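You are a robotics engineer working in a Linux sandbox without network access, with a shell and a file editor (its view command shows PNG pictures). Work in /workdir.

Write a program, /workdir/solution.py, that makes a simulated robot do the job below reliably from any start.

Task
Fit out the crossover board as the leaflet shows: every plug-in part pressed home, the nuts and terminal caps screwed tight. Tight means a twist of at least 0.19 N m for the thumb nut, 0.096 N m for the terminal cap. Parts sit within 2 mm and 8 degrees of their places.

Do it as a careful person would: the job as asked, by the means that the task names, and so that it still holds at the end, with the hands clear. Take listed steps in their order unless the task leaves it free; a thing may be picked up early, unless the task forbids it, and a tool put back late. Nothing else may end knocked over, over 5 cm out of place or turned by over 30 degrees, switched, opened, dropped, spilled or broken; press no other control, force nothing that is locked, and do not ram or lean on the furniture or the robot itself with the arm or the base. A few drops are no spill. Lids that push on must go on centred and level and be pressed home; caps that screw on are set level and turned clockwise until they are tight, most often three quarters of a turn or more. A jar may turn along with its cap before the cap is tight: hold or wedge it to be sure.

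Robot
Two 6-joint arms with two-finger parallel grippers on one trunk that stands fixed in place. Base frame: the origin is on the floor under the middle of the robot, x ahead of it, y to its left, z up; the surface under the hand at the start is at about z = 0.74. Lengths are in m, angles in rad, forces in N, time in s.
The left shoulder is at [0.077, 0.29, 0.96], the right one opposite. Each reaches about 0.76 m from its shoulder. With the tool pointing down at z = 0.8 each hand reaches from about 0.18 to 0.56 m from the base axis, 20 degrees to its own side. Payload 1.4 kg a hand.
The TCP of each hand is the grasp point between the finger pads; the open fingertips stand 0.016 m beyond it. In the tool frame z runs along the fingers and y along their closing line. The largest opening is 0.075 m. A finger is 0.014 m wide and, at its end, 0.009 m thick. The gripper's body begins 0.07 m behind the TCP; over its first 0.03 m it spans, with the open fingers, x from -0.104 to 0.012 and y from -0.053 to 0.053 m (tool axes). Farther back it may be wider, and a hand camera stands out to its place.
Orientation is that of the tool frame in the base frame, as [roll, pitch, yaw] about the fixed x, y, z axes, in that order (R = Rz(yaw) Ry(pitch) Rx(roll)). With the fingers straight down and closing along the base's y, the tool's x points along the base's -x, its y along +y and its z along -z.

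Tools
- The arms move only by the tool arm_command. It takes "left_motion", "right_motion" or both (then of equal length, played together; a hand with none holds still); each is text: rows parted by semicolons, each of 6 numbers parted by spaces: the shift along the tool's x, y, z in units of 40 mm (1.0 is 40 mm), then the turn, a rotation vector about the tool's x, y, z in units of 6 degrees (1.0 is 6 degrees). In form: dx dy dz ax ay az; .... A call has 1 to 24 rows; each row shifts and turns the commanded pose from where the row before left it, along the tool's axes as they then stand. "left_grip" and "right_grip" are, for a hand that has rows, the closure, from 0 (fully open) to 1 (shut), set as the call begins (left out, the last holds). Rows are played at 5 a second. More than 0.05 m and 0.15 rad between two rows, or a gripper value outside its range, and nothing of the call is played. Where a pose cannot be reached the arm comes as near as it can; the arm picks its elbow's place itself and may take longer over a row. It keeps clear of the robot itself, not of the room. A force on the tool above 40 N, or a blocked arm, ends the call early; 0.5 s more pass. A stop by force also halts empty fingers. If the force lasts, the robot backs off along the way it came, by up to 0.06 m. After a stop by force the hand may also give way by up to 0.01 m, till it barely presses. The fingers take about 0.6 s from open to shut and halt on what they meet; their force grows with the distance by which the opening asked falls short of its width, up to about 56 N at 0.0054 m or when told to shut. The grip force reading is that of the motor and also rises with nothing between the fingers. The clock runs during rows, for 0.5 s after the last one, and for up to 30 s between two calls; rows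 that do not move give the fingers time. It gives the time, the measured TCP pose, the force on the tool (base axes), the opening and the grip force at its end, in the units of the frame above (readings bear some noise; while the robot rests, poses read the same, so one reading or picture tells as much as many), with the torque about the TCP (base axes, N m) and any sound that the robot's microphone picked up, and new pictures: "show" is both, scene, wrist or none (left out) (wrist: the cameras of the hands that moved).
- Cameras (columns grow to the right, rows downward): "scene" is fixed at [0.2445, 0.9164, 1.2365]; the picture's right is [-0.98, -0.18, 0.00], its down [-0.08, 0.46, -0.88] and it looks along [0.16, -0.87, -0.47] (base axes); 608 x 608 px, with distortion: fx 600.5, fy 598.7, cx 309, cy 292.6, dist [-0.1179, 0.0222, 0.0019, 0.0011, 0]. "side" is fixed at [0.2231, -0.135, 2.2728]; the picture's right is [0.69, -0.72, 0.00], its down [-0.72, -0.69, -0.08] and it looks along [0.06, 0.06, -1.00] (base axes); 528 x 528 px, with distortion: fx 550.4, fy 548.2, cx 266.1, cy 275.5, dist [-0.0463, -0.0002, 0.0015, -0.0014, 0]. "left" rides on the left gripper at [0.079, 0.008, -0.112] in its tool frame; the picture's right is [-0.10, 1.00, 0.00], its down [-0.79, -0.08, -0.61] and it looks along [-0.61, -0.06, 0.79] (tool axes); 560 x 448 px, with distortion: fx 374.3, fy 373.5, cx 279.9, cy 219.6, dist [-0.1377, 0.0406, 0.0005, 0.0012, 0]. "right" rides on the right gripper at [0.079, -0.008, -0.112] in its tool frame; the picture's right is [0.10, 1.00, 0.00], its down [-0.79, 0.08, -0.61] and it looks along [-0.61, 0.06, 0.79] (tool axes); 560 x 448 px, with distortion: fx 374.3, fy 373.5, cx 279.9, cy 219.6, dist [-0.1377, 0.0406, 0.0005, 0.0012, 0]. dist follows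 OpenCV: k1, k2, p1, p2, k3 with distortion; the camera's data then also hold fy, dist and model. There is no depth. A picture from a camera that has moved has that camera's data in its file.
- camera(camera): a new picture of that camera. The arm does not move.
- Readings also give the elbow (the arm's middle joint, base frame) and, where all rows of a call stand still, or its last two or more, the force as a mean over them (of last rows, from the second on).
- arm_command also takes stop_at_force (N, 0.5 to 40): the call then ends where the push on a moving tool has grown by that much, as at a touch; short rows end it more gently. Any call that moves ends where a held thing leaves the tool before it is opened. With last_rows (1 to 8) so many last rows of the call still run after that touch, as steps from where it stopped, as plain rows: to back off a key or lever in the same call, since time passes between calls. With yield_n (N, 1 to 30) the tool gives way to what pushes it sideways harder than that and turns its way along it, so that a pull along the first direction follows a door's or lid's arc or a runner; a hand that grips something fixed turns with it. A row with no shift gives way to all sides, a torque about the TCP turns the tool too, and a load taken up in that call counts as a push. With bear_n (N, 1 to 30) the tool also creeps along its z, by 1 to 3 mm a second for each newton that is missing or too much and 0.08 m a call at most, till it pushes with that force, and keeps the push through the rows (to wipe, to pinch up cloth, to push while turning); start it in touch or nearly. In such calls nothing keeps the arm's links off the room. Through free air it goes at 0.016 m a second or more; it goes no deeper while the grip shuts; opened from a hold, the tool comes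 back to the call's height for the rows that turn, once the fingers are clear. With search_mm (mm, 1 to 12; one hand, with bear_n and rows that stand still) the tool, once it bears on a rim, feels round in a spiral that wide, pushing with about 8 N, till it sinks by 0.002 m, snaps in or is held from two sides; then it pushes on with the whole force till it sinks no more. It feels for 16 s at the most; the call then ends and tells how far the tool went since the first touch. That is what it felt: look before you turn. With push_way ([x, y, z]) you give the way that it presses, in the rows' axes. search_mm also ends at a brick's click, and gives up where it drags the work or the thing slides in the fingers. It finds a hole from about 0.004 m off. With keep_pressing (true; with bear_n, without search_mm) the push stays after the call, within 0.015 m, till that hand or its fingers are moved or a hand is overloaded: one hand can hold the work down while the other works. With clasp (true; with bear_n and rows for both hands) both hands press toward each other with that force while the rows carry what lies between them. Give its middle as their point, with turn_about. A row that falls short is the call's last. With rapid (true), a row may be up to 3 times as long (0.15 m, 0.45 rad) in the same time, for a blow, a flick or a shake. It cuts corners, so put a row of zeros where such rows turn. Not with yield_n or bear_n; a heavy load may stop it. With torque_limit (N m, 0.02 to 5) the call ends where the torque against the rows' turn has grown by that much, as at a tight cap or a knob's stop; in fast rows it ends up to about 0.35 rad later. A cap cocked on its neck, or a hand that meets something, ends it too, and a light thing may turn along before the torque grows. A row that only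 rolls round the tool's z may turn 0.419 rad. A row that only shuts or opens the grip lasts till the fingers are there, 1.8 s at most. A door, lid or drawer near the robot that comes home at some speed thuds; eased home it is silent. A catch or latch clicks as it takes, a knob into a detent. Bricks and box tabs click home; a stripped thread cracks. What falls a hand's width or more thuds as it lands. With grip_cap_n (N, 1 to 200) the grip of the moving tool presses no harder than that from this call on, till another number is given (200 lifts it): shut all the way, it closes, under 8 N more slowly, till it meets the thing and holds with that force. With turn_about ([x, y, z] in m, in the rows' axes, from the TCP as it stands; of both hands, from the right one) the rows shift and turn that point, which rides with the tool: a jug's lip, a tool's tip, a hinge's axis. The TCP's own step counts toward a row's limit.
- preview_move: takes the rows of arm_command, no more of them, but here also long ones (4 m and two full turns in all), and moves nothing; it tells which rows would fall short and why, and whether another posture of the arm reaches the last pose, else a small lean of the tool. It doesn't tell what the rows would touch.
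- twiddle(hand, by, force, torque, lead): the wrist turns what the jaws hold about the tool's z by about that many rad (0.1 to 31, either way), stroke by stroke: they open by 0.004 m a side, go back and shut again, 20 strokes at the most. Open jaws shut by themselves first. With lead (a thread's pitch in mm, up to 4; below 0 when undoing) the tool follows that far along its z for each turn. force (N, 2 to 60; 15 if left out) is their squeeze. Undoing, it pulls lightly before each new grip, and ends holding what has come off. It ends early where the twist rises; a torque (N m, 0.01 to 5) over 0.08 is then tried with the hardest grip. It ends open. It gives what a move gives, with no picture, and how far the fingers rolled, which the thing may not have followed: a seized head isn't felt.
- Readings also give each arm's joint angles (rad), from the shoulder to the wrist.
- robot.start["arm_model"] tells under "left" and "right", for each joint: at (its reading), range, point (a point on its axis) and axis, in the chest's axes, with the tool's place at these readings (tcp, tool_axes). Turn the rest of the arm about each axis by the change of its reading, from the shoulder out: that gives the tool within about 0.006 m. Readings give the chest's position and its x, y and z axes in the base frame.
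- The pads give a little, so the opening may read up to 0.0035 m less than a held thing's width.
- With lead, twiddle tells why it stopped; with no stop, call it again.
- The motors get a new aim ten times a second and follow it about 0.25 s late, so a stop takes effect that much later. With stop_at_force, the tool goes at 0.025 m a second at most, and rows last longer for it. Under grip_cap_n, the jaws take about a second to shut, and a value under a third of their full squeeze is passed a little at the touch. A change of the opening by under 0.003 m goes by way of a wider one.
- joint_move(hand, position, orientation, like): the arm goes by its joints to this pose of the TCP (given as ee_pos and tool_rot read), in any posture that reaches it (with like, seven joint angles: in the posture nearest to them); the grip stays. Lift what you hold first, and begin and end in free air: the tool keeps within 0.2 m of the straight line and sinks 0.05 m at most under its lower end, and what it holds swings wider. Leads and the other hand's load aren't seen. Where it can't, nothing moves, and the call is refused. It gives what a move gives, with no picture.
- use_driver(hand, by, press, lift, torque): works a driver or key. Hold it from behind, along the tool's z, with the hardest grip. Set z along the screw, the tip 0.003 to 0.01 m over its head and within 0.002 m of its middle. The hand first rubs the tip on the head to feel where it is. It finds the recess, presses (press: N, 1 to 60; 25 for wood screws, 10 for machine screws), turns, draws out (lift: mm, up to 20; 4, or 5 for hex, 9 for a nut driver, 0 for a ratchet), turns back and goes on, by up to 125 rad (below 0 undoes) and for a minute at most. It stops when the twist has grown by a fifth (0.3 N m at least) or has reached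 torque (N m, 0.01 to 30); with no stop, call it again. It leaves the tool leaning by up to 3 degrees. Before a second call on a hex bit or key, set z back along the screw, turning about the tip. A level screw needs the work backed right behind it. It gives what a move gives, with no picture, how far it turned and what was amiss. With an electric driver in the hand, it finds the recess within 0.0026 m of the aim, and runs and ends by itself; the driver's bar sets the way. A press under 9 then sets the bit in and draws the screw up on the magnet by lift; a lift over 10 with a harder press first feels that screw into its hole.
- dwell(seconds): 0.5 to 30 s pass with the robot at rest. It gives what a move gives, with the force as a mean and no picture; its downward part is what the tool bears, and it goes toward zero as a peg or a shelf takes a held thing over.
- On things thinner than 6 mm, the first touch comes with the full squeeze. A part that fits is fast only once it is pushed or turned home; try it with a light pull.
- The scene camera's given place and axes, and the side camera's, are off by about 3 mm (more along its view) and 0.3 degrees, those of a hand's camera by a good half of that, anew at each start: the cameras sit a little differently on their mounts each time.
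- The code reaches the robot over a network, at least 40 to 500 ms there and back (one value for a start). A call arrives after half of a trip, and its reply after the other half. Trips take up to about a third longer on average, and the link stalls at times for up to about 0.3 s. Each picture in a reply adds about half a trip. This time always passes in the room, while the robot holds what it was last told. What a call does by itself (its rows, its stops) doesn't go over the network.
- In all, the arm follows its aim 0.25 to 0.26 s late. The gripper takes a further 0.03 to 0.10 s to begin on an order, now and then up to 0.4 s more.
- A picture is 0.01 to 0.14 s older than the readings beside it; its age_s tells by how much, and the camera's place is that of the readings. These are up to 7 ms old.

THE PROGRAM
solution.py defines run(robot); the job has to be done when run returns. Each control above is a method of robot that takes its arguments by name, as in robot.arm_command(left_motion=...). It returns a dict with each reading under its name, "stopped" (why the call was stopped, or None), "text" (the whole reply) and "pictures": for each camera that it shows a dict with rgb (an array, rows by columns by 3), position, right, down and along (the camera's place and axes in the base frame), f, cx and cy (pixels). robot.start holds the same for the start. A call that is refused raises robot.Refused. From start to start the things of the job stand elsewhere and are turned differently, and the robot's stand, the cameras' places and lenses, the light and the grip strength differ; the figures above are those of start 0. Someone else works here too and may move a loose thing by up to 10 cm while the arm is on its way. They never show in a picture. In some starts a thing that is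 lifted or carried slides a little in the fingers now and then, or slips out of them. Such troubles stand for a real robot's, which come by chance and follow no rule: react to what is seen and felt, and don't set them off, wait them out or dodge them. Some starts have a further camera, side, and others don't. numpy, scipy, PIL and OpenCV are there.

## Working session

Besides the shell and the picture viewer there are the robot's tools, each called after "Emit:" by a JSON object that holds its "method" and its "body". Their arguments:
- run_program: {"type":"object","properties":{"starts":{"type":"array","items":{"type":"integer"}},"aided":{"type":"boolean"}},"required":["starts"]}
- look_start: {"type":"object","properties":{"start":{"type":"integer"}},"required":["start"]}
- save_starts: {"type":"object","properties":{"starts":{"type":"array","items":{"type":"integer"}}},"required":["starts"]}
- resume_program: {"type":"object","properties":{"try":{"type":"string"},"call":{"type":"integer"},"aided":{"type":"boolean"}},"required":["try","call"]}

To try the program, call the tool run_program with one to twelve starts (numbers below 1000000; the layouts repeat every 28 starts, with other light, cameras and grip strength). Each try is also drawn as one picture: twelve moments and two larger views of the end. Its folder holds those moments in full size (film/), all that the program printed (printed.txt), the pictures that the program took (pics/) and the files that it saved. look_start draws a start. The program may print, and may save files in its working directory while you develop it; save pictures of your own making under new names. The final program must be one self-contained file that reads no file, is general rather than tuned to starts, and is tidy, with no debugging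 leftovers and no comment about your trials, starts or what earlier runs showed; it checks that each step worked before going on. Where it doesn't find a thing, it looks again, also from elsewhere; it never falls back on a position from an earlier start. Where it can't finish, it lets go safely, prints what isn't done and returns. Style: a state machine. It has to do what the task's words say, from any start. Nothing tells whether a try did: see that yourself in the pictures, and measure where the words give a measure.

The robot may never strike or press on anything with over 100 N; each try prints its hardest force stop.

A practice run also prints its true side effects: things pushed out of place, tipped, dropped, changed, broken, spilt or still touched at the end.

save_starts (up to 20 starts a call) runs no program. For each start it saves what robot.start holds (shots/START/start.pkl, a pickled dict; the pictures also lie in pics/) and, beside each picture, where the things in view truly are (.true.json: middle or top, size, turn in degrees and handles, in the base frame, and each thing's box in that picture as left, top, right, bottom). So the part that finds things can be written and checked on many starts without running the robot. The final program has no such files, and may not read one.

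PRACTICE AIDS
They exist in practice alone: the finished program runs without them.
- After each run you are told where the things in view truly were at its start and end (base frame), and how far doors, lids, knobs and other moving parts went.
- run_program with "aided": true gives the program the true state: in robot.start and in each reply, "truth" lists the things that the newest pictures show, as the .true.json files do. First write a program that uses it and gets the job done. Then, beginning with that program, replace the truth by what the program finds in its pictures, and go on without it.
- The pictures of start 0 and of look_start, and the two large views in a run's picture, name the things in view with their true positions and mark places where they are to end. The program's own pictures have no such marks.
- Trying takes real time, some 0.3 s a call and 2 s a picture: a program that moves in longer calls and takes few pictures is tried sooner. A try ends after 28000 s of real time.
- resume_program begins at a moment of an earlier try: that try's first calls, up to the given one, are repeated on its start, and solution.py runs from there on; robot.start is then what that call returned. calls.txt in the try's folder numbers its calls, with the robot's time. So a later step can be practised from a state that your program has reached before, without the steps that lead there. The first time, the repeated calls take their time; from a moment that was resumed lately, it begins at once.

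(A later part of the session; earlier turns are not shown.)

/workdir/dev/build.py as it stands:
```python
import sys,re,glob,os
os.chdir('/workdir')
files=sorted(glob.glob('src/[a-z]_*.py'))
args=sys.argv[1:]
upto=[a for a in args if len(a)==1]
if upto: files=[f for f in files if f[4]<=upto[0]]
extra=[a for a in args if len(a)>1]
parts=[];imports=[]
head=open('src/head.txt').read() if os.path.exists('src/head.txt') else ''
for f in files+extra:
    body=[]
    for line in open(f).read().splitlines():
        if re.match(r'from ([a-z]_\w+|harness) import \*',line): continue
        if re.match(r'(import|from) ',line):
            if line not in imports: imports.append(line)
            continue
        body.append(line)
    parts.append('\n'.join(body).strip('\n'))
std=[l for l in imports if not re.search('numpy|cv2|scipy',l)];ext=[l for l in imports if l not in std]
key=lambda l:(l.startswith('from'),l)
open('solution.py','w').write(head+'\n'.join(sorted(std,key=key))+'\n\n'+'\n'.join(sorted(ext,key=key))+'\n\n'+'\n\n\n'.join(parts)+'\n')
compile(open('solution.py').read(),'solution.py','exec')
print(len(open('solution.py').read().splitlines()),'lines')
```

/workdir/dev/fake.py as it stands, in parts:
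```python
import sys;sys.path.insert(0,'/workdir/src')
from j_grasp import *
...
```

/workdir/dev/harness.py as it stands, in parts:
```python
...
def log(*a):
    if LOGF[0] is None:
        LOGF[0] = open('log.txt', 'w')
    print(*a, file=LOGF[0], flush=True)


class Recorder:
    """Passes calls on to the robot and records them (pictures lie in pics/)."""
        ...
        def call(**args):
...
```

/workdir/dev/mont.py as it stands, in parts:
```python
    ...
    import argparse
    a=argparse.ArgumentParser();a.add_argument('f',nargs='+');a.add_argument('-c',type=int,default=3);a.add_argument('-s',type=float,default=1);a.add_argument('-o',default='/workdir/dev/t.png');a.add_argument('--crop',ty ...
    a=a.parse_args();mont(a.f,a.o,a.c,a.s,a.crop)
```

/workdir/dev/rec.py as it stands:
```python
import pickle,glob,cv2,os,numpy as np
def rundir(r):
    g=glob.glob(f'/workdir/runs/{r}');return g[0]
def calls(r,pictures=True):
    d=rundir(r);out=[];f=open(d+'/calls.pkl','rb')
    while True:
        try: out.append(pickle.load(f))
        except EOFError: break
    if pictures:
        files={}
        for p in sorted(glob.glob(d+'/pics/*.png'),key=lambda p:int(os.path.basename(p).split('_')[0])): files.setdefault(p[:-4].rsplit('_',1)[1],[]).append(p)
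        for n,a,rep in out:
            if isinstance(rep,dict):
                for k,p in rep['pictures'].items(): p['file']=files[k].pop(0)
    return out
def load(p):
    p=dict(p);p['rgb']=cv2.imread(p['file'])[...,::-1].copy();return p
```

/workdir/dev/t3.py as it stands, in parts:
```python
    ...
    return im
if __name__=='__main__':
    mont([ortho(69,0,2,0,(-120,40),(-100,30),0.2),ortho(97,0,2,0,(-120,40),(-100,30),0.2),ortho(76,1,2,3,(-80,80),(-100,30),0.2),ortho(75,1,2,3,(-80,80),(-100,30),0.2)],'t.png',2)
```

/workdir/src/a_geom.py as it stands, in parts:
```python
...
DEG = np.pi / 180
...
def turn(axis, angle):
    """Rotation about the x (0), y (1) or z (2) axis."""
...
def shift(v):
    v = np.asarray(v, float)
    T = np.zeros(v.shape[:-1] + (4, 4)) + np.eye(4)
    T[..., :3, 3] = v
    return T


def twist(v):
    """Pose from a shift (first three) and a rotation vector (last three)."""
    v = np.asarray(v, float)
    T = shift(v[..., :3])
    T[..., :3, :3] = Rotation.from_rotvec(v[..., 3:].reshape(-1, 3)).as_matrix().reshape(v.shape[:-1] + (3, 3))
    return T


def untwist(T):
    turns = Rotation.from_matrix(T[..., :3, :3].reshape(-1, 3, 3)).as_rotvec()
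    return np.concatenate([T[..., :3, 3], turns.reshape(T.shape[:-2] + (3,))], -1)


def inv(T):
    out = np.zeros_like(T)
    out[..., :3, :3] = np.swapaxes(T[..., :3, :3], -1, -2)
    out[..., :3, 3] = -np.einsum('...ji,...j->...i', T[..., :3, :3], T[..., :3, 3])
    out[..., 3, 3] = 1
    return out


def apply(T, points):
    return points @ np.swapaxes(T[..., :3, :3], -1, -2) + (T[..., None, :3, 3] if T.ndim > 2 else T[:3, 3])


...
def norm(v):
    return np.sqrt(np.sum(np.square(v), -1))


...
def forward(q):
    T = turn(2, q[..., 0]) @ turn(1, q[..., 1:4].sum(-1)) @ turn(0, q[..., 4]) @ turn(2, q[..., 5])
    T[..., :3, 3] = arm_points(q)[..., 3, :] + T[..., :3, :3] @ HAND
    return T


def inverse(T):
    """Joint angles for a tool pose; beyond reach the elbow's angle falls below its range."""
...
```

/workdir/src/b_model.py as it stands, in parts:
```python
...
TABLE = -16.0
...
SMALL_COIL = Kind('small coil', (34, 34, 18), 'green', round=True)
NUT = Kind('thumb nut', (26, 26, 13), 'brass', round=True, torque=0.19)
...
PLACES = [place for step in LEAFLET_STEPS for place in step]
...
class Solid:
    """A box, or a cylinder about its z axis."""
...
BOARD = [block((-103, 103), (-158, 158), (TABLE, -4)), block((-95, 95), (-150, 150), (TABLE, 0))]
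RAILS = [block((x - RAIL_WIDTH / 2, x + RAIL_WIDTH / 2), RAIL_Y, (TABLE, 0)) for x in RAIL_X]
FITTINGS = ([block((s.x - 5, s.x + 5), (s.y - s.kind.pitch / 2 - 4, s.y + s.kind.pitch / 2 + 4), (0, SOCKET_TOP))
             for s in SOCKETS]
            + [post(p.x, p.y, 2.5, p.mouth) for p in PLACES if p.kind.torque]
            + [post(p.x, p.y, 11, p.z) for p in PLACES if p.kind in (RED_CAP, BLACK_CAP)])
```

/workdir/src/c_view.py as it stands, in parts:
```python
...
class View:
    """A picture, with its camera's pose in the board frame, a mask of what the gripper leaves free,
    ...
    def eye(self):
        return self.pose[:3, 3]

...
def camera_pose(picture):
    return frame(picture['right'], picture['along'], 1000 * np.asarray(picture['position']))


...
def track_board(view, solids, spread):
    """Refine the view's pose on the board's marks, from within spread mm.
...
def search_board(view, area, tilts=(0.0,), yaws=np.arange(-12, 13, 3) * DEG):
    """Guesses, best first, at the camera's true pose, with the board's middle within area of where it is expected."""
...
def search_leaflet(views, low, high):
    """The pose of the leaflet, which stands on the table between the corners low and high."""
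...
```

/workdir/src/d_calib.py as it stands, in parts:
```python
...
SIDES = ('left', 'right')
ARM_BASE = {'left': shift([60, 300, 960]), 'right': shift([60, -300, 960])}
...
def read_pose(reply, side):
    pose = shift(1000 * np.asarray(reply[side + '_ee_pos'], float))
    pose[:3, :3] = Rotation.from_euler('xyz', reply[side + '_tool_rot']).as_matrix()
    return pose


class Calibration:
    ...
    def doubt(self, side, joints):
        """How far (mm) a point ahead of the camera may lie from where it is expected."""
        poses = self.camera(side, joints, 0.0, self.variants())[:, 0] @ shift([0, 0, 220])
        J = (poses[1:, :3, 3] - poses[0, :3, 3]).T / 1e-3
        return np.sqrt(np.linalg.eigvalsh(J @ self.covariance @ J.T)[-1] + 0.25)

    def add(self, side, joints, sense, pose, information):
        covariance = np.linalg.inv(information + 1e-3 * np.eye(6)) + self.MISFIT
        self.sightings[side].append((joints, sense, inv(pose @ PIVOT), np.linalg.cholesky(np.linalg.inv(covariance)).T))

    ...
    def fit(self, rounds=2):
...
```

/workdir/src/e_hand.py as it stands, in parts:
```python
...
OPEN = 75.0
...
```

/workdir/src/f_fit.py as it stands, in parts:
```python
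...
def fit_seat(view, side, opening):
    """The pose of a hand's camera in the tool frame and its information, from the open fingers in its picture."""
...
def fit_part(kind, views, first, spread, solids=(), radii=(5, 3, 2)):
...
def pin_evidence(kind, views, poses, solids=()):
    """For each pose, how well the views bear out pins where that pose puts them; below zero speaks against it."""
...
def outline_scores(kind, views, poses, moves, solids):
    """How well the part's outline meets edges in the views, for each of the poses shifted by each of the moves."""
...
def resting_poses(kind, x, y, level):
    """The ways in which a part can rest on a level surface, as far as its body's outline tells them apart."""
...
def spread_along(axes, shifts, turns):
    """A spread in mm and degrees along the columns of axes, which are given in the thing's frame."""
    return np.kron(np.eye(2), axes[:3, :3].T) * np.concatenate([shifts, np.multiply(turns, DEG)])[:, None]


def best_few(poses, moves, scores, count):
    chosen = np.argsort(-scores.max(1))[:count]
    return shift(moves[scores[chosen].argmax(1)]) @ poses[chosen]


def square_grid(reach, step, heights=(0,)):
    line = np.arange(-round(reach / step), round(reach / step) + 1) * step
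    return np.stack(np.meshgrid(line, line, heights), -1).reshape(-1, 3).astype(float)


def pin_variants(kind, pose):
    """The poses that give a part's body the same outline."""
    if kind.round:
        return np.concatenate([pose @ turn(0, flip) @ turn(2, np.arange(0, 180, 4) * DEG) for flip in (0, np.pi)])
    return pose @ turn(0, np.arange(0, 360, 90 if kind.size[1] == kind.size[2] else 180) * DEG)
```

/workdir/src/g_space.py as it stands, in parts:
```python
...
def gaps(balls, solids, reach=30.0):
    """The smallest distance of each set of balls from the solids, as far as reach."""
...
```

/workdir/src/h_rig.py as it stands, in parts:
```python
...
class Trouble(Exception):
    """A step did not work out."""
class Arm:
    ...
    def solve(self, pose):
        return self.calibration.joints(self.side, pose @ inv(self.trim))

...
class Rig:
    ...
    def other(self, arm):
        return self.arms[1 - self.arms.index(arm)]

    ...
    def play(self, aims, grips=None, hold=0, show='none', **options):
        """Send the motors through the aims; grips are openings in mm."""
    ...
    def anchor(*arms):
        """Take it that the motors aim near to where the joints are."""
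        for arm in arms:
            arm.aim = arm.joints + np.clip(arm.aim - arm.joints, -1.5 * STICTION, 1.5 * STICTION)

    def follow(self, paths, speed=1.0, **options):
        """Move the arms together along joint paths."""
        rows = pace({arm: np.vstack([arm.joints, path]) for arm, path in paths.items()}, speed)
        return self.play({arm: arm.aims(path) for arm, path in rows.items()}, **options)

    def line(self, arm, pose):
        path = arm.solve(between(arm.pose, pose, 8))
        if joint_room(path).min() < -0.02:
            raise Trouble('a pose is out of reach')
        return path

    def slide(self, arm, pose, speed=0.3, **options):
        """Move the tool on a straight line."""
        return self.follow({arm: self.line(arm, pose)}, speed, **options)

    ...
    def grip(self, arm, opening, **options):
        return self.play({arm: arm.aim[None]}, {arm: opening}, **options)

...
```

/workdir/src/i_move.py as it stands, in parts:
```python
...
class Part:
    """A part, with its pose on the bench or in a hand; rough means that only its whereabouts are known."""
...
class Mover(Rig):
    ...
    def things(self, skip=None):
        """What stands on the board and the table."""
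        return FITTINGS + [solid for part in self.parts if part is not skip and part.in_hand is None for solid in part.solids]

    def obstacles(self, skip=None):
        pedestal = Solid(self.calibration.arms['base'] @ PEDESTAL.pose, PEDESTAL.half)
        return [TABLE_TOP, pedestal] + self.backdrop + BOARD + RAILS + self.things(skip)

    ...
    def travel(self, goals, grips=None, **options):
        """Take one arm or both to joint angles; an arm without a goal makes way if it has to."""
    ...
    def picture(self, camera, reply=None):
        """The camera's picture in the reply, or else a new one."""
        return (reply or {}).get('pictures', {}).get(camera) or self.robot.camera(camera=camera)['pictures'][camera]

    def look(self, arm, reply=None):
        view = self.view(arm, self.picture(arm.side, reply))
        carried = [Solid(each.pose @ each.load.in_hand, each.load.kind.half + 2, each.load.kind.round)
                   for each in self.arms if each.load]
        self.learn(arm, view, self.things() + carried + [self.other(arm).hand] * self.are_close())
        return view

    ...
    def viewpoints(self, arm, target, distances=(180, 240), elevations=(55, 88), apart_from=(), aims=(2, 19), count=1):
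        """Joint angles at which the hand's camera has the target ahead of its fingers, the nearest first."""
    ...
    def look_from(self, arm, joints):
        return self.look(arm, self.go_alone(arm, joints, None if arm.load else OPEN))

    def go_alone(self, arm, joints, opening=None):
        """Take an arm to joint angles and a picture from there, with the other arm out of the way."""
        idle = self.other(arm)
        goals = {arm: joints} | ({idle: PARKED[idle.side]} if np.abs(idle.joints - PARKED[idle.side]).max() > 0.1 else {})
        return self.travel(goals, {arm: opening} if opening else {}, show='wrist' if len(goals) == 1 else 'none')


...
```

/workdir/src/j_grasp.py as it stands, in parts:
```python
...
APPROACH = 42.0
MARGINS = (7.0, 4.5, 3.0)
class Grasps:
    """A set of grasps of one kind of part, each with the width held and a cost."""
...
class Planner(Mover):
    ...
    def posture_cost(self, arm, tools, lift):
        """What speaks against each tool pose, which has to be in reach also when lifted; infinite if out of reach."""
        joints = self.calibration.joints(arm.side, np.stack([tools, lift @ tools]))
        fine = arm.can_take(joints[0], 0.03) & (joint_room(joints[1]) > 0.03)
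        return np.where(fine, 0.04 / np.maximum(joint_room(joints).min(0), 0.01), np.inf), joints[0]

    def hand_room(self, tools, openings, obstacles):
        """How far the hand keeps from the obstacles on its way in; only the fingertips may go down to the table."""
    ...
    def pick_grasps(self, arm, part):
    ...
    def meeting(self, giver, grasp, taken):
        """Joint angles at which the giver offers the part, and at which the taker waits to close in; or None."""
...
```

```bash
cd /workdir; cat > src/k_see.py <<'E'
from j_grasp import *


# ------------------------------------------------------------------- looking

class Looker(Planner):
    """Finds the board, and measures the parts."""

    def scene_view(self, picture):
        return View(picture, self.calibration.arms['base'] @ camera_pose(picture))

    def find_leaflet(self, views, low, high):
        sheet = search_leaflet([self.scene_view(self.robot.start['pictures']['scene'])] + views, low, high)
        self.backdrop = [BACK_OF_BENCH, Solid(sheet @ shift([57, 0, 140]), [62, 216, 165])]

    def seat_cameras(self):
        for arm in self.arms:
            view = self.view(arm, self.robot.start['pictures'][arm.side])
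            seat, support, information = fit_seat(view, arm.side, arm.opening)
            if support > 0.4:
                self.calibration.seats[arm.side] = (seat, np.linalg.cholesky(information).T)
        self.calibration.fit()

    def lock_on(self, arm):
        """Search a view from high above for the board, and take it as the arm's first sighting."""
        calibration, views = self.calibration, []
        for _ in range(4):
            for joints in self.viewpoints(arm, np.zeros(3), (300, 350), (55, 85), views, (8, 16)):
                views.append(self.view(arm, self.picture(arm.side, self.go_alone(arm, joints))))
                view, fits = views[-1], []
                area = min(3 * calibration.doubt(arm.side, arm.joints), 130)
                for view.pose in search_board(view, area, np.array([-5, -2.5, 0, 2.5, 5]) * DEG)[:4]:
                    fits.append(track_board(view, FITTINGS, 8) or (None, None, 0))
                view.pose, information, good = max(fits, key=lambda fit: fit[2])[:3]
                if good >= 40:
                    calibration.add(arm.side, arm.joints, arm.sense, view.pose, information)
                    calibration.fit(4)
                    return view
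                view.pose = arm.pose @ arm.mount
        raise Trouble('the board is not to be found')

    def calibrate(self, arm, count):
        """Look at the board in the postures about which the least is known."""
        views = []
        for _ in range(count):
            target = np.array([0, self.random.uniform(-70, 70), 0])
            choices = self.viewpoints(arm, target, (190, 260), (50, 88), count=40)
            if choices:
                doubts = np.array([self.calibration.doubt(arm.side, joints) for joints in choices])
                views.append(self.look_from(arm, choices[np.argmin(np.abs(doubts - 4))]))
        return views

    def find_board(self):
        self.seat_cameras()
        self.find_leaflet([], (50, -340), (380, 340))
        views = []
        for arm in self.arms:
            views.append(self.lock_on(arm))
            self.find_leaflet(views, (120, -280), (300, 280))
            views += self.calibrate(arm, 5)
        return views

    def measure(self, part, views, reach):
        """Fit a resting part to the views, within reach of where it is thought to be."""
        kind, (x, y, _) = part.kind, part.pose[:3, 3]
        solids = BOARD + RAILS + self.things(part)
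        poses = np.concatenate([resting_poses(kind, x, y, level) for level in (TABLE, 0)
                                if level < 0 or gaps(np.array([[x, y, 0, reach]]), BOARD + RAILS) < 10])
        moves = square_grid(reach, 1.5, (-1.5, 1.5))
        guesses = best_few(poses, moves, outline_scores(kind, views, poses, moves, solids), 5)
        fits = [fit_part(kind, views, pose, spread_along(inv(pose), [5, 5, 2], [1, 1, 8]), solids) for pose in guesses]
        pose, support, _ = max(fits, key=lambda fit: fit[1])
        if kind.pitch:
            variants = pin_variants(kind, pose)
            pose = variants[np.argmax(pin_evidence(kind, views, variants, solids))]
        part.pose, part.rough = pose, False
        return support

    def inspect(self, arm, part, reach=15):
        views = []
        for _ in range(2):
            views += [self.look_from(arm, joints) for joints in self.viewpoints(arm, part.pose[:3, 3], apart_from=views)]
        return self.measure(part, views, reach), views
E
cat > src/l_work.py <<'E'
from k_see import *


# ------------------------------------------------------------------ handling

class Worker(Looker):
    """Picks parts up, passes them on and puts them in their places."""

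    def close_in(self, arm, tool):
        for back, speed in ((10, 0.4), (0, 0.15)):
            self.slide(arm, tool @ shift([0, 0, -back]), speed)
            self.settle(arm, tool @ shift([0, 0, -back]))

    def take(self, arm, part, width):
        """Shut the fingers on the part, which comes to lie in the middle between them."""
        self.grip(arm, 0, hold=1)
        if not -4.5 < arm.opening - width < 1.5:
            raise Trouble(f'the fingers missed the {part.kind.name}')
        held = inv(arm.pose) @ part.pose
        held[1, 3] = 0
        return held

    def refit_in_hand(self, arm, views, shifts=(2, 0.4, 2), turns=(0.7, 4, 0.7)):
        part = arm.load
        pose, support, _ = fit_part(part.kind, views, arm.pose @ part.in_hand, spread_along(inv(part.in_hand), shifts, turns))
        part.in_hand = inv(arm.pose) @ pose
        return support

    def pick(self, arm, part, grasp, margin):
        width = Grasps(part.kind, grasp[None]).width[0]
        reply = self.go_alone(arm, arm.solve(part.pose @ grasp @ shift([0, 0, -APPROACH])), min(width + 2 * margin, OPEN))
        view = self.look(arm, reply)
        part.pose, support, _ = fit_part(part.kind, [view], part.pose, spread_along(inv(part.pose), [3, 3, 0.7], [0.5, 0.5, 2]),
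                                         BOARD + RAILS + self.things(part), (8, 5, 3, 2))
        self.close_in(arm, part.pose @ grasp)
        part.in_hand, arm.load = self.take(arm, part, width), part
        reply = self.slide(arm, shift([0, 0, 30]) @ arm.pose, show='wrist')
        return support, self.refit_in_hand(arm, [self.look(arm, reply)])

    def hand_over(self, giver, taken):
        taker, part = self.other(giver), giver.load
        width = Grasps(part.kind, taken[None]).width[0]
        offer, wait = self.meeting(giver, inv(part.in_hand), taken)
        reply = self.travel({giver: offer, taker: wait}, {taker: width + 2 * MARGINS[1]}, show='wrist')
        views = [self.look(arm, reply) for arm in (giver, taker)]
        self.refit_in_hand(giver, views[:1])
        first = giver.pose @ part.in_hand
        part.pose, support, _ = fit_part(part.kind, views[1:], first, spread_along(np.eye(4), [1.5] * 3, [1] * 3), (), (8, 5, 3, 2))
        self.close_in(taker, part.pose @ taken)
        held = self.take(taker, part, width)
        self.grip(giver, giver.opening + 2 * MARGINS[2] + 2)
        part.in_hand, giver.load, taker.load = held, None, part
        reply = self.follow({arm: self.line(arm, arm.pose @ shift([0, 0, -25])) for arm in self.arms}, 0.3, show='wrist')
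        return support, untwist(inv(first) @ part.pose), self.refit_in_hand(taker, [self.look(arm, reply) for arm in self.arms][::1 if taker.side == 'left' else -1][:1])

    def best_turn(self, arm, place):
        """The pose at its place in which the arm can best put down the part that it holds."""
        part = arm.load
        poses = place.pose @ turn(2, np.arange(0, 360, 180 if part.kind.pitch else 7.5) * DEG)
        tools = poses @ inv(part.in_hand)
        cost, joints = self.posture_cost(arm, tools, shift([0, 0, 15 + place.mouth - place.z]))
        room = self.hand_room(tools, [arm.opening + 8] * len(tools), self.obstacles())
        return poses[np.argmin(cost + 2 / np.maximum(room, 0.01) + 0.05 * norm(joints - arm.joints))]
E
cat > dev/aid.py <<'E'
from harness import *
KINDS = {p.kind.name: p.kind for p in PLACES}
def truths(m, reply):
    T = reply['truth']; T = T['things'] if isinstance(T, dict) else T
    return [(KINDS[t['name']], apply(m.calibration.arms['base'], 1000 * np.array(t['centre'])), t) for t in T if t['name'] in KINDS]
def show(T): v = untwist(T); return np.r_[v[:3], v[3:] / DEG]
def tell(robot, m, tag, arm, ref=None):
    r = robot.last
    log(f'  #{robot.count} {tag}', 'err' if ref is not None else 'at', show(inv(ref @ shift([0, 0, 0])) @ arm.pose) if ref is not None else arm.pose[:3, 3], 'F', arm.force, 'T', np.array(r.get(arm.side + '_wrist_torque', 0)), 'op', round(arm.opening, 1), 'sq', arm.squeeze, 'lag', (arm.aim - arm.joints) * 1e3, r.get('stopped'))
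def trace(robot, m):
    settle = m.settle
    def settle2(arm, pose, *a, **k):
        n = robot.count; e0 = show(inv(pose) @ arm.pose); e = settle(arm, pose, *a, **k); log(f'  #{robot.count} settle', robot.count - n, e0, '->', show(inv(pose) @ arm.pose)); return e
    m.settle = settle2
E
cat > dev/exp3.py <<'E'
def put_coil(robot, m, arm, part, place):
    pose = m.best_turn(arm, place); lift = place.mouth - place.z + 6
    reply = m.go_alone(arm, arm.solve(shift([0, 0, lift + 10]) @ pose @ inv(part.in_hand)))
    for dz in (lift,):
        m.slide(arm, shift([0, 0, dz]) @ pose @ inv(part.in_hand)); v = m.look(arm); h0 = part.in_hand
        log('inhand', m.refit_in_hand(arm, [v]), show(inv(h0) @ part.in_hand), 'trim', show(arm.trim))
        m.settle(arm, shift([0, 0, dz]) @ pose @ inv(part.in_hand))
    return pose, lift
def run(robot):
    robot = Recorder(robot); m = Worker(robot); t0 = time.process_time(); trace(robot, m)
    try:
        m.find_board(); L, R = m.arms
        m.parts = [Part(k, shift(c), True) for k, c, t in truths(m, robot.start)]
        for kind, place in ((SMALL_COIL, PLACES[2]), (NUT, PLACES[5])):
            part = min([p for p in m.parts if p.kind is kind], key=lambda p: norm(p.pose[:3, 3])); arm = R
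            log(kind.name, 'inspect', m.inspect(arm, part, 21)[0], part.pose[:3, 3])
            part.pose = shift(part.pose[:3, 3])
            picks, margin = m.pick_grasps(arm, part); log(len(picks), picks.poses[0], margin[0])
            log('pick', m.pick(arm, part, picks.poses[0], margin[0]), show(picks.poses[0] @ part.in_hand)); tell(robot, m, 'lifted', arm)
            pose, lift = put_coil(robot, m, arm, part, place)
            for dz in ([lift - 7, lift - 10, 10, 3, 0, -1, -2] if kind is not NUT else [lift - 4, lift - 6, lift - 7, lift - 8, lift - 9, lift - 10]):
                tool = shift([0, 0, dz]) @ pose @ inv(part.in_hand)
                m.play({arm: (arm.aim + arm.solve(tool) - (prev if dz < lift - 7 or (kind is NUT and dz < lift - 4) else arm.solve(arm.pose)))[None]}, hold=2, show='wrist'); prev = arm.solve(tool); tell(robot, m, f'dz {dz}', arm, tool)
            if kind is NUT:
                ref = pose @ inv(part.in_hand)
                for i in range(3):
                    r = m.call('twiddle', hand=arm.side, by=6.28, force=15, torque=0.2, lead=1.0); log(r['text'][:300]); tell(robot, m, 'twiddled', arm, ref); m.picture(arm.side)
                    log([t for t in truths(m, robot.last if 'truth' in robot.last else r) if t[0] is NUT])
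                break
            m.grip(arm, min(arm.opening + 14, 75)); arm.load = None; part.in_hand = None; part.pose = pose; part.place = place; m.anchor(arm)
            m.slide(arm, shift([0, 0, 45]) @ arm.pose, show='wrist')
    except Exception:
        log(traceback.format_exc())
E
python dev/build.py l dev/harness.py dev/aid.py dev/exp3.py
```

```text
1813 lines
```

Emit:
{"method": "run_program", "body": {"starts": [0], "aided": true}}

```text
start 0: the program ran to its end; ended at 301 s after 83 calls; force stops 0; side effects: xo nut2 is still touched; picture: runs/008_start0/film.png
truly, at the start (base frame, m): large coil middle [0.317, -0.516, 0.753], turned -157.0 degrees; medium coil middle [0.599, -0.279, 0.751], turned -36.0 degrees; small coil middle [0.274, 0.015, 0.749], turned 57.0 degrees; film capacitor middle [0.568, 0.109, 0.748], turned -114.0 degrees; box capacitor middle [0.404, 0.336, 0.746], turned 35.0 degrees; film capacitor middle [0.309, 0.472, 0.748], turned -93.0 degrees; can capacitor middle [0.298, 0.167, 0.751], turned 23.0 degrees; cement resistor middle [0.555, 0.01, 0.746], turned 111.0 degrees; power resistor middle [0.485, 0.428, 0.746], turned 67.0 degrees; cement resistor middle [0.286, 0.251, 0.746], turned -66.0 degrees; tweeter fuse middle [0.496, 0.342, 0.745], turned -126.0 degrees; link plug middle [0.573, 0.217, 0.746], turned 45.0 degrees; load plug middle [0.354, 0.142, 0.764], turned -105.0 degrees; thumb nut middle [0.522, -0.435, 0.746], turned 71.0 degrees; thumb nut middle [0.33, -0.271, 0.746], turned -98.0 degrees; thumb nut middle [0.457, -0.222, 0.746], turned 87.0 degrees
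truly, at the end (base frame, m): large coil middle [0.317, -0.516, 0.753], turned -157.0 degrees; medium coil middle [0.599, -0.279, 0.751], turned -36.0 degrees; small coil middle [0.435, -0.055, 0.773], turned -4.0 degrees; film capacitor middle [0.568, 0.109, 0.748], turned -114.0 degrees; box capacitor middle [0.404, 0.336, 0.746], turned 35.0 degrees; film capacitor middle [0.309, 0.472, 0.748], turned -93.0 degrees; can capacitor middle [0.298, 0.167, 0.751], turned 23.0 degrees; cement resistor middle [0.555, 0.01, 0.746], turned 111.0 degrees; power resistor middle [0.485, 0.428, 0.746], turned 67.0 degrees; cement resistor middle [0.286, 0.251, 0.746], turned -66.0 degrees; tweeter fuse middle [0.496, 0.342, 0.745], turned -126.0 degrees; link plug middle [0.573, 0.217, 0.746], turned 45.0 degrees; load plug middle [0.354, 0.142, 0.764], turned -105.0 degrees; thumb nut middle [0.522, -0.435, 0.746], turned 71.0 degrees; thumb nut middle [0.33, -0.271, 0.746], turned -98.0 degrees; thumb nut middle [0.455, -0.085, 0.786], turned 70.0 degrees
```

```bash
cd /workdir; cat runs/008_start0/log.txt | cut -c1-420
```

```text
small coil inspect 0.8817079271864537 [-126.06   45.4    -7.4 ]
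19 [[-0.98  0.   -0.17  1.68]
 [ 0.    1.    0.   -0.  ]
 [ 0.17  0.   -0.98  9.52]
 [ 0.    0.    0.    1.  ]] 7.0
  #23 settle 5 [ 0.   -0.08 -1.47 -0.12  0.06  0.16] -> [-0.19  0.8   0.78 -0.2  -0.02 -0.07]
  #29 settle 5 [-0.19  0.58 -7.02 -0.2  -0.1  -0.02] -> [ 0.46  0.89 -4.76 -0.09 -0.11 -0.04]
pick (np.float64(0.7775752249676003), np.float64(0.7029249192443663)) [-0.19  0.05 -8.18  0.14 -5.44  0.1 ]
  #31 lifted at [-125.17   44.66   34.96] F [ 0.   0.  -1.7] T [ 0.05 -0.04  0.  ] op 32.8 sq 56.4 lag [ 3.22 -9.73 -1.52  5.07  2.24  4.46] None
inhand 0.8133697684741567 [ 0.01 -0.01 -0.47  0.09 -1.56  0.01] trim [-0.33 -0.44 -0.24  0.12 -0.02  0.04]
  #39 settle 5 [ 1.56 -0.26  1.35 -0.09 -1.6   0.31] -> [-2.32 -2.12  1.4   0.34  0.08  0.28]
  #40 dz 27 err [ 0.2   1.32 -3.43 -0.51 -0.16 -0.13] F [-1.03 -0.21 -0.29] T [ 0.03 -0.04 -0.02] op 32.8 sq 55.7 lag [ 0.52  2.33 -1.27  1.88 -7.33 -7.88] None
  #41 dz 24 err [ 0.73  2.   -4.93 -0.67 -0.16 -0.25] F [1.11 0.29 0.35] T [-0.02 -0.01  0.03] op 32.8 sq 56.2 lag [ 0.3   4.29  0.92  0.25 -6.58 -6.9 ] None
  #42 dz 10 err [  3.95   2.8  -14.58  -0.87  -0.15  -0.36] F [ 0.35 -0.99  4.61] T [-0.14  0.06  0.  ] op 32.8 sq 56.0 lag [ -0.15  22.48  10.89 -24.21  -5.6   -6.47] None
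  #43 dz 3 err [  6.14   2.99 -20.82  -1.06   0.43  -0.2 ] F [-0.76 -1.95  6.26] T [-0.15  0.07 -0.03] op 32.8 sq 56.3 lag [  2.77  34.13  13.74 -38.43   4.79  -6.61] None
  #44 dz 0 err [  7.11   3.08 -23.44  -1.06   0.43  -0.2 ] F [-0.05 -2.11  7.13] T [-0.09  0.1   0.  ] op 32.8 sq 56.1 lag [  2.42  39.34  16.17 -45.93   4.77  -6.99] None
  #45 dz -1 err [  7.28   3.08 -24.22  -1.29   0.84  -0.17] F [-0.68 -2.17  7.24] T [-0.11  0.1  -0.01] op 32.8 sq 56.4 lag [  5.16  41.73  12.16 -42.9   12.56  -5.5 ] None
  #46 dz -2 err [  7.54   3.19 -25.21  -1.28   1.07  -0.15] F [-0.36 -1.93  7.09] T [-0.12  0.05 -0.03] op 32.8 sq 56.2 lag [  6.48  41.69  15.02 -47.17  16.44  -4.2 ] None
thumb nut inspect 0.6503018016330778 [  57.2  -194.43  -10.31]
315 [[-0.5   0.87  0.    0.  ]
 [ 0.87  0.5   0.    0.  ]
 [ 0.    0.   -1.   11.5 ]
 [ 0.    0.    0.    1.  ]] 7.0
  #57 settle 5 [-0.6  -0.2  -0.97  0.1   0.14  0.04] -> [ 0.35  0.72 -0.88  0.2  -0.07 -0.33]
  #63 settle 5 [ 0.81 -0.08 -0.48 -0.21  0.31  0.04] -> [ 1.02 -2.85  0.21  0.49  0.12 -0.06]
pick (np.float64(0.6126216403807951), np.float64(0.7416072501099937)) [ 0.06 -0.16  0.97  1.81  0.73 -0.19]
  #65 lifted at [  55.77 -196.15   30.15] F [-0.7  0.  -0.1] T [ 0.01 -0.04  0.  ] op 24.5 sq 56.2 lag [-1.63 -7.3  -5.18  6.65  2.32 -1.73] None
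inhand 0.5880082701969923 [ 0.86 -1.13 -1.75 -1.25 -0.87  0.01] trim [ 0.14 -0.1  -0.22  0.06  0.02  0.05]
  #71 settle 3 [-1.94  1.1   0.93 -0.25 -1.61  0.07] -> [ 0.32 -0.06  0.11  0.12  0.01 -0.1 ]
  #72 dz 12 err [-1.15 -1.09 -0.68  0.    0.17  0.05] F [ 1.24  0.67 -0.37] T [-0.01  0.    0.01] op 24.5 sq 55.8 lag [-1.13  4.56  5.44  0.63 -0.38  4.14] None
  #73 dz 10 err [-1.24 -0.55 -1.85 -0.06  0.05  0.04] F [-0.05  0.19  0.34] T [-0.04  0.02  0.02] op 24.5 sq 55.9 lag [-1.86  5.68  8.79 -2.36 -2.11  3.56] None
  #74 dz 9 err [-1.15 -1.47 -1.27 -0.06  0.16  0.16] F [-0.36 -0.17  0.  ] T [-0.04  0.   -0.02] op 24.5 sq 55.9 lag [-0.84  8.13  1.46  2.04 -0.25  2.44] None
  #75 dz 8 err [-1.15 -1.47 -2.17 -0.06  0.16  0.16] F [-0.87 -0.34 -0.25] T [-0.03  0.03 -0.02] op 24.5 sq 56.5 lag [-0.82  9.56  2.69 -0.62 -0.25  2.47] None
  #76 dz 7 err [-1.12 -1.08 -1.73 -0.17  0.05  0.15] F [0.36 0.46 0.03] T [-0.02  0.    0.01] op 24.5 sq 56.1 lag [-1.66  9.75  0.82  3.5  -1.75  1.77] None
  #77 dz 6 err [-0.89 -1.4  -1.84 -0.17  0.05  0.15] F [0.24 0.33 0.38] T [0.   0.   0.01] op 24.5 sq 56.4 lag [-2.01 11.33 -1.63  4.37 -1.77  1.42] None
clock: 170.2
left_ee_pos: [0.2886, 0.4396, 1.0009]
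left_tool_rot: [3.14, 0.0, -2.841]
left_wrist_force: [0.2, 0.4, -0.4]
left_mean force: [-0.02, 0.12, 0.02]
left_wrist_torque: [0.02, 0.0, 0.02]
left_grip_width: 0.0749
left_grasp_force: 0.1
left_joint angles: [-0.511, 0.15, 0.0, 1.581, 1.41, 1.573, 
  #78 twiddled err [ -4.57  -1.98 -14.31   1.04   0.43  42.47] F [ 0.29  0.14 -0.1 ] T [0.03 0.   0.01] op 74.8 sq 0.1 lag [  -0.48  118.22 -166.3    41.14    5.7  -735.62] None
[(Kind(name='thumb nut', size=(26, 26, 13), colour='brass', pitch=0.0, round=True, torque=0.19), array([ 138.34, -402.18,  -10.93]), {'name': 'thumb nut', 'centre': [0.522, -0.435, 0.746], 'size': [0.026, 0.026, 0.013], 'yaw': 71.0, 'tilt': 0, 'foot_top_z': [0.74, 0.753]}), (Kind(name='thumb nut', size=(26, 26, 13), colour='brass', pitch=0.0, round=True, torque=0.19), array([ -55.29, -240.11,  -10.93]), {'name': 'thu
clock: 241.9
left_ee_pos: [0.2884, 0.4397, 1.0011]
left_tool_rot: [3.14, 0.0, -2.841]
left_wrist_force: [0.5, -0.8, -0.4]
left_mean force: [0.13, -0.02, -0.05]
left_wrist_torque: [0.03, -0.01, -0.01]
left_grip_width: 0.0749
left_grasp_force: 0.0
left_joint angles: [-0.513, 0.148, 0.0, 1.581, 1.412, 
  #80 twiddled err [-5.16  1.16 -0.72  1.22  1.13 42.56] F [-1.17 -0.53  0.23] T [-0.01 -0.02 -0.03] op 74.8 sq 0.0 lag [   3.88   81.25 -163.16   73.39   17.97 -732.65] None
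[(Kind(name='thumb nut', size=(26, 26, 13), colour='brass', pitch=0.0, round=True, torque=0.19), array([ 138.34, -402.18,  -10.93]), {'name': 'thumb nut', 'centre': [0.522, -0.435, 0.746], 'size': [0.026, 0.026, 0.013], 'yaw': 71.0, 'tilt': 0, 'foot_top_z': [0.74, 0.753]}), (Kind(name='thumb nut', size=(26, 26, 13), colour='brass', pitch=0.0, round=True, torque=0.19), array([ -55.29, -240.11,  -10.93]), {'name': 'thu
clock: 300.4
left_ee_pos: [0.2883, 0.4397, 1.0012]
left_tool_rot: [3.14, 0.0, -2.841]
left_wrist_force: [0.9, -0.6, -0.7]
left_mean force: [-0.11, -0.1, -0.02]
left_wrist_torque: [0.02, -0.01, -0.01]
left_grip_width: 0.0749
left_grasp_force: 0.1
left_joint angles: [-0.513, 0.148, 0.0, 1.581, 1.412, 
  #82 twiddled err [-11.66   8.69  20.32   0.53   1.    43.2 ] F [1.73 0.44 0.45] T [-0.05 -0.07  0.03] op 53.7 sq 15.7 lag [  12.36   21.6  -149.34  130.82   14.02 -735.41] the grip shut on nothing
[(Kind(name='thumb nut', size=(26, 26, 13), colour='brass', pitch=0.0, round=True, torque=0.19), array([ 138.34, -402.18,  -10.93]), {'name': 'thumb nut', 'centre': [0.522, -0.435, 0.746], 'size': [0.026, 0.026, 0.013], 'yaw': 71.0, 'tilt': 0, 'foot_top_z': [0.74, 0.753]}), (Kind(name='thumb nut', size=(26, 26, 13), colour='brass', pitch=0.0, round=True, torque=0.19), array([ -55.29, -240.11,  -10.93]), {'name': 'thu
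```

```bash
cd /workdir; ls runs/008_start0/pics | grep png | tr '\n' ' '; cat > dev/seq.py <<'E'
import sys;sys.path.insert(0,'/workdir/src');sys.path.insert(0,'/workdir/dev')
from d_calib import *
from rec import calls
np.set_printoptions(precision=1,suppress=True,linewidth=220)
def history(run):
    C=calls(run,False);aim={h:inverse(inv(ARM_BASE[h])@read_pose(C[0][2],h)) for h in SIDES};out=[]
    for k,(n,a,r) in enumerate(C):
        if not isinstance(r,dict) or 'clock' not in r or 'left_ee_pos' not in r: continue
        e={'k':k,'name':n,'args':a,'r':r}
        for h in SIDES:
            if h+'_motion' in a:
                T=forward(aim[h]);rows=a[h+'_motion'].split(';')
                for row in rows: T=T@twist(np.array(row.split(),float)*np.repeat([40,6*DEG],3))
                e[h+'_rows']=len(rows);new=inverse(T)
            else: new=aim[h]
            e[h]=(new-aim[h],inverse(inv(ARM_BASE[h])@read_pose(r,h)),new);aim[h]=new
        out.append(e)
    return out
if __name__=='__main__':
    H=history(sys.argv[1]);h=sys.argv[2];a,b=int(sys.argv[3]),int(sys.argv[4])
    for p,e in zip(H,H[1:]):
        if a<=e['k']<=b: print(e['k'],e.get(h+'_rows'),'cmd',e[h][0]*1e3,'moved',(e[h][1]-p[h][1])*1e3,'lag',(e[h][2]-e[h][1])*1e3,np.array(e['r'][h+'_wrist_force']))
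E
python dev/seq.py 008_start0 right 17 40;python dev/seq.py 008_start0 right 51 64
```

```text
000_left.png 000_right.png 000_scene.png 000_side.png 002_left.png 003_left.png 005_left.png 006_left.png 007_left.png 009_left.png 012_right.png 013_right.png 014_right.png 016_right.png 017_right.png 018_right.png 020_right.png 021_right.png 022_right.png 039_right.png 040_right.png 043_right.png 050_right.png 051_right.png 052_right.png 053_right.png 054_right.png 056_right.png 057_right.png 059_right.png 061_right.png 062_right.png 063_right.png 080_right.png 081_right.png 084_right.png 088_right.png 089_right.png 091_right.png 092_right.png 093_right.png 094_right.png 097_right.png 100_right.png 103_right.png 17 6 cmd [-162.4 -124.4  328.4 -347.5 -341.6 -431.4] moved [-154.9 -126.4  330.6 -351.8 -333.3 -423.9] lag [-5.  -7.   4.2 -1.3 -3.7 -1.8] [0.  1.4 0.5]
18 3 cmd [  19.2   58.1   58.3 -106.7    1.9   23.6] moved [  12.3   44.3   56.4 -100.    -1.6   20.2] lag [ 1.9  6.8  6.1 -8.  -0.2  1.5] [-0.9 -0.4  0.3]
19 1 cmd [ 2.2  3.5 -0.8 -2.6  5.  -3.3] moved [ 1.9  6.7  0.6 -3.2  3.5 -3.6] lag [ 2.2  3.6  4.7 -7.4  1.3  1.9] [-2.8 -4.2  0.3]
20 1 cmd [-0.3 -3.2 -0.9  0.6 -0.7  1.6] moved [-0.3 -1.6  2.1 -2.8  0.7  1.9] lag [ 2.2  2.1  1.7 -4.1 -0.2  1.6] [-0.6 -1.3 -0.2]
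21 1 cmd [-0.  -1.9 -3.   3.9 -1.6  0.1] moved [-1.   0.7 -1.7  3.2 -2.2 -1.1] lag [ 3.1 -0.5  0.4 -3.4  0.4  2.7] [-0.4 -0.3  0.2]
22 1 cmd [ 1.  -2.7 -1.4  1.4  0.1  1.3] moved [ 1.9 -0.6 -7.3  5.6  2.1  2. ] lag [ 2.2 -2.6  6.4 -7.6 -1.6  2.1] [ 0.6 -0.6  0.7]
23 1 cmd [-0.9 -2.2  5.9 -4.2 -2.6 -0.5] moved [ -1.9  -0.9   6.7 -10.8  -4.6  -1.2] lag [ 3.2 -3.9  5.5 -1.   0.4  2.7] [ 2.2  1.8 -0.1]
24 3 cmd [  2.2  24.3  12.8 -29.9   5.7   4.2] moved [ 2.2  3.   5.2 -8.4  1.3  2.1] lag [  3.2  17.4  13.1 -22.5   4.8   4.9] [-0.5 -1.1  6.2]
25 1 cmd [  2.2  13.9   6.7 -17.    0.7   2. ] moved [ 0.   1.1  0.3 -1.4  0.   0. ] lag [  5.4  30.3  19.5 -38.1   5.4   6.9] [ 0.  -1.   7.4]
26 1 cmd [  2.2  13.    6.4 -15.6   0.7   2. ] moved [ 1.5  2.1 -1.2 -1.1 -0.   1.5] lag [  6.2  41.2  27.1 -52.6   6.1   7.4] [ 1.4 -0.5 10.3]
27 1 cmd [  0.8  10.9   7.6 -14.5   0.7   0.5] moved [ 1.6 -2.2  4.4 -5.1  2.9  1.7] lag [  5.4  54.3  30.3 -62.1   4.    6.2] [ 2.6 -0.1 13.6]
28 1 cmd [-0.8 13.1  3.2 -9.4 -1.5 -1.2] moved [-0.7  1.   0.6 -0.1 -1.5 -0.7] lag [  5.2  66.4  33.  -71.3   3.9   5.7] [ 0.5 -0.6 14.5]
29 1 cmd [-0.7 12.1  2.6 -9.3 -0.4 -0.6] moved [ 0.   2.4 -2.1  2.6 -0.1 -0.2] lag [  4.5  76.1  37.8 -83.2   3.6   5.3] [-0.5 -2.3 15.8]
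30 2 cmd [ 0. -0.  0.  0. -0.  0.] moved [-0.5  1.4 -2.9  1.9 -0.8  1.5] lag [  5.   74.7  40.6 -85.1   4.4   3.9] [ 1.  -2.5 17.2]
31 4 cmd [  -5.7 -146.9  -58.8  172.5    0.3   -2.7] moved [ -3.3 -59.2 -18.5  84.5   3.3  -2.1] lag [  2.6 -13.    0.3   2.9   1.5   3.3] [ 0.   0.  -1.7]
32 11 cmd [-553.6   68.4 -209.2   92.2 -140.2  500.5] moved [-549.4   53.4 -207.5   97.5 -135.1  493.2] lag [-1.6  2.  -1.4 -2.5 -3.6 10.6] [-2.5 -0.3 -0.5]
33 2 cmd [  4.2  15.4  25.8 -31.7   8.6   7. ] moved [  4.   10.4  25.5 -37.3   3.1  17.6] lag [-1.4  7.1 -1.   3.1  1.9  0. ] [1.9 0.7 0.1]
35 1 cmd [-15.   13.6 -21.6  15.7 -35.4 -21.3] moved [-13.5  16.6 -12.8  11.8 -27.1 -14.1] lag [-2.9  4.1 -9.8  7.  -6.5 -7.2] [-2.8 -0.3 -1. ]
36 1 cmd [ 0.7 -2.8 -5.1  5.9  0.1 -7.8] moved [  0.2   1.5 -14.6  13.2   0.5  -7.5] lag [-2.5 -0.2 -0.3 -0.3 -6.9 -7.5] [-5.5 -1.1 -0.6]
37 1 cmd [ 0.6 -4.6  9.5 -7.4 -0.4 -0.3] moved [-0.1 -2.1  1.4 -5.6  0.2 -2.3] lag [-1.8 -2.7  7.8 -2.  -7.5 -5.5] [ 4.   2.4 -1.5]
38 1 cmd [ 0.8 -2.8  8.1 -3.3 -0.6  2. ] moved [ 4.1 -0.2 11.5 -5.2  0.8  2.2] lag [-5.  -5.3  4.4 -0.2 -8.8 -5.7] [ 4.4  1.2 -1.8]
39 1 cmd [-0.5 -2.7 -3.5  1.7 -1.4  0.2] moved [-4.4 -0.4  1.7  3.4 -1.  -1.6] lag [-1.1 -7.6 -0.7 -1.8 -9.2 -3.9] [ 1.2  0.9 -1.4]
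40 3 cmd [  5.2   9.1   3.7 -20.9  -0.4   2.3] moved [  4.2   0.6   3.9 -23.2   0.4   2.3] lag [ -0.1   0.8  -1.    0.5 -10.   -3.9] [ 0.5  0.2 -0.7]
51 10 cmd [ 149.4 -174.1  310.1 -404.7  221.3 -764.8] moved [ 145.4 -159.1  298.1 -391.8  217.  -752.4] lag [  3.  -10.    5.8  -3.5   3.7  -6.3] [ 2.  -0.2 -0.6]
52 3 cmd [   0.5   82.2   31.3 -101.9   -1.1   -4.5] moved [  0.1  69.7  26.2 -95.5  -1.4  -6.8] lag [ 3.4  2.5 10.9 -9.9  4.  -3.9] [ 0.2  0.2 -0.6]
53 1 cmd [ 2.2 -0.6  4.6 -7.   1.5  3.8] moved [  0.8   1.7  10.4 -16.2  -0.8   0.7] lag [ 4.8  0.2  5.  -0.8  6.3 -0.8] [ 3.6  0.1 -1.4]
54 1 cmd [ 1.5 -2.2 -5.9  9.2  2.5  0.9] moved [-0.3  0.9 -0.4  1.3  0.8 -0.3] lag [ 6.6 -3.  -0.4  7.1  8.   0.4] [-0.3 -0.2 -1.1]
55 1 cmd [ 1.8 -3.3 -5.4  8.2  1.8  1.3] moved [ 4.9 -0.  -0.8  6.3  4.8 -0.3] lag [ 3.5 -6.3 -5.1  9.1  4.9  2. ] [ 1.  -0.3 -0.2]
56 1 cmd [-3.1 -3.3 -4.6  3.3 -3.1  1.6] moved [-1.4 -2.4 -2.8  5.2  0.2  2.6] lag [ 1.8 -7.2 -6.9  7.1  1.7  1. ] [0.2 0.4 0.1]
57 1 cmd [-2.6 -1.3 -1.8 -1.9 -3.3 -0.4] moved [  0.1   0.8 -10.7   5.8  -1.   -3. ] lag [-0.9 -9.3  2.  -0.6 -0.6  3.6] [ 0.1 -1.3 -0.1]
58 3 cmd [ -5.5  33.1  18.  -38.7  -7.3   4.3] moved [ -6.5  18.4  19.5 -40.8 -10.1   3. ] lag [0.2 5.4 0.4 1.5 2.2 4.9] [-4.2 -0.4  1.7]
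59 1 cmd [  2.3   2.7 -10.    6.1   6.5   0.5] moved [  6.    7.1 -10.9   7.1   7.5   5.7] lag [-3.5  1.   1.3  0.5  1.2 -0.2] [ 3.4 -0.4 -0.2]
60 1 cmd [-1.  -4.4  7.  -3.   0.4 -5.4] moved [-4.7 -1.6  1.3 -1.2 -1.8 -0.7] lag [ 0.2 -1.8  7.1 -1.3  3.4 -5. ] [ 2.3 -0.3  0. ]
61 1 cmd [ 0.5 -3.1  5.7 -2.1  2.2 -4.9] moved [ 1.3 -4.2  7.7 -8.4  0.9 -1.9] lag [-0.5 -0.7  5.1  5.   4.7 -8. ] [2.3 0.2 1.3]
62 1 cmd [ 0.1  0.4 -2.1  4.9  1.3 -3.4] moved [ 0.6 -0.5  0.5  0.  -0.1 -1.4] lag [-1.   0.2  2.4  9.8  6.1 -9.9] [ 3.8  1.6 -0.4]
63 1 cmd [-0.1  0.9 -2.6  4.9  1.4 -2.2] moved [ 0.2 -1.   2.9 12.   3.1 -3.6] lag [-1.2  2.  -3.   2.7  4.4 -8.6] [-1.9  0.2  0.3]
64 2 cmd [ 0. -0.  0.  0.  0.  0.] moved [-1.1 -0.2 -0.4 -1.1 -1.1 -4.1] lag [-0.1  2.2 -2.6  3.8  5.5 -4.4] [-1.2  0.3  0.6]
```

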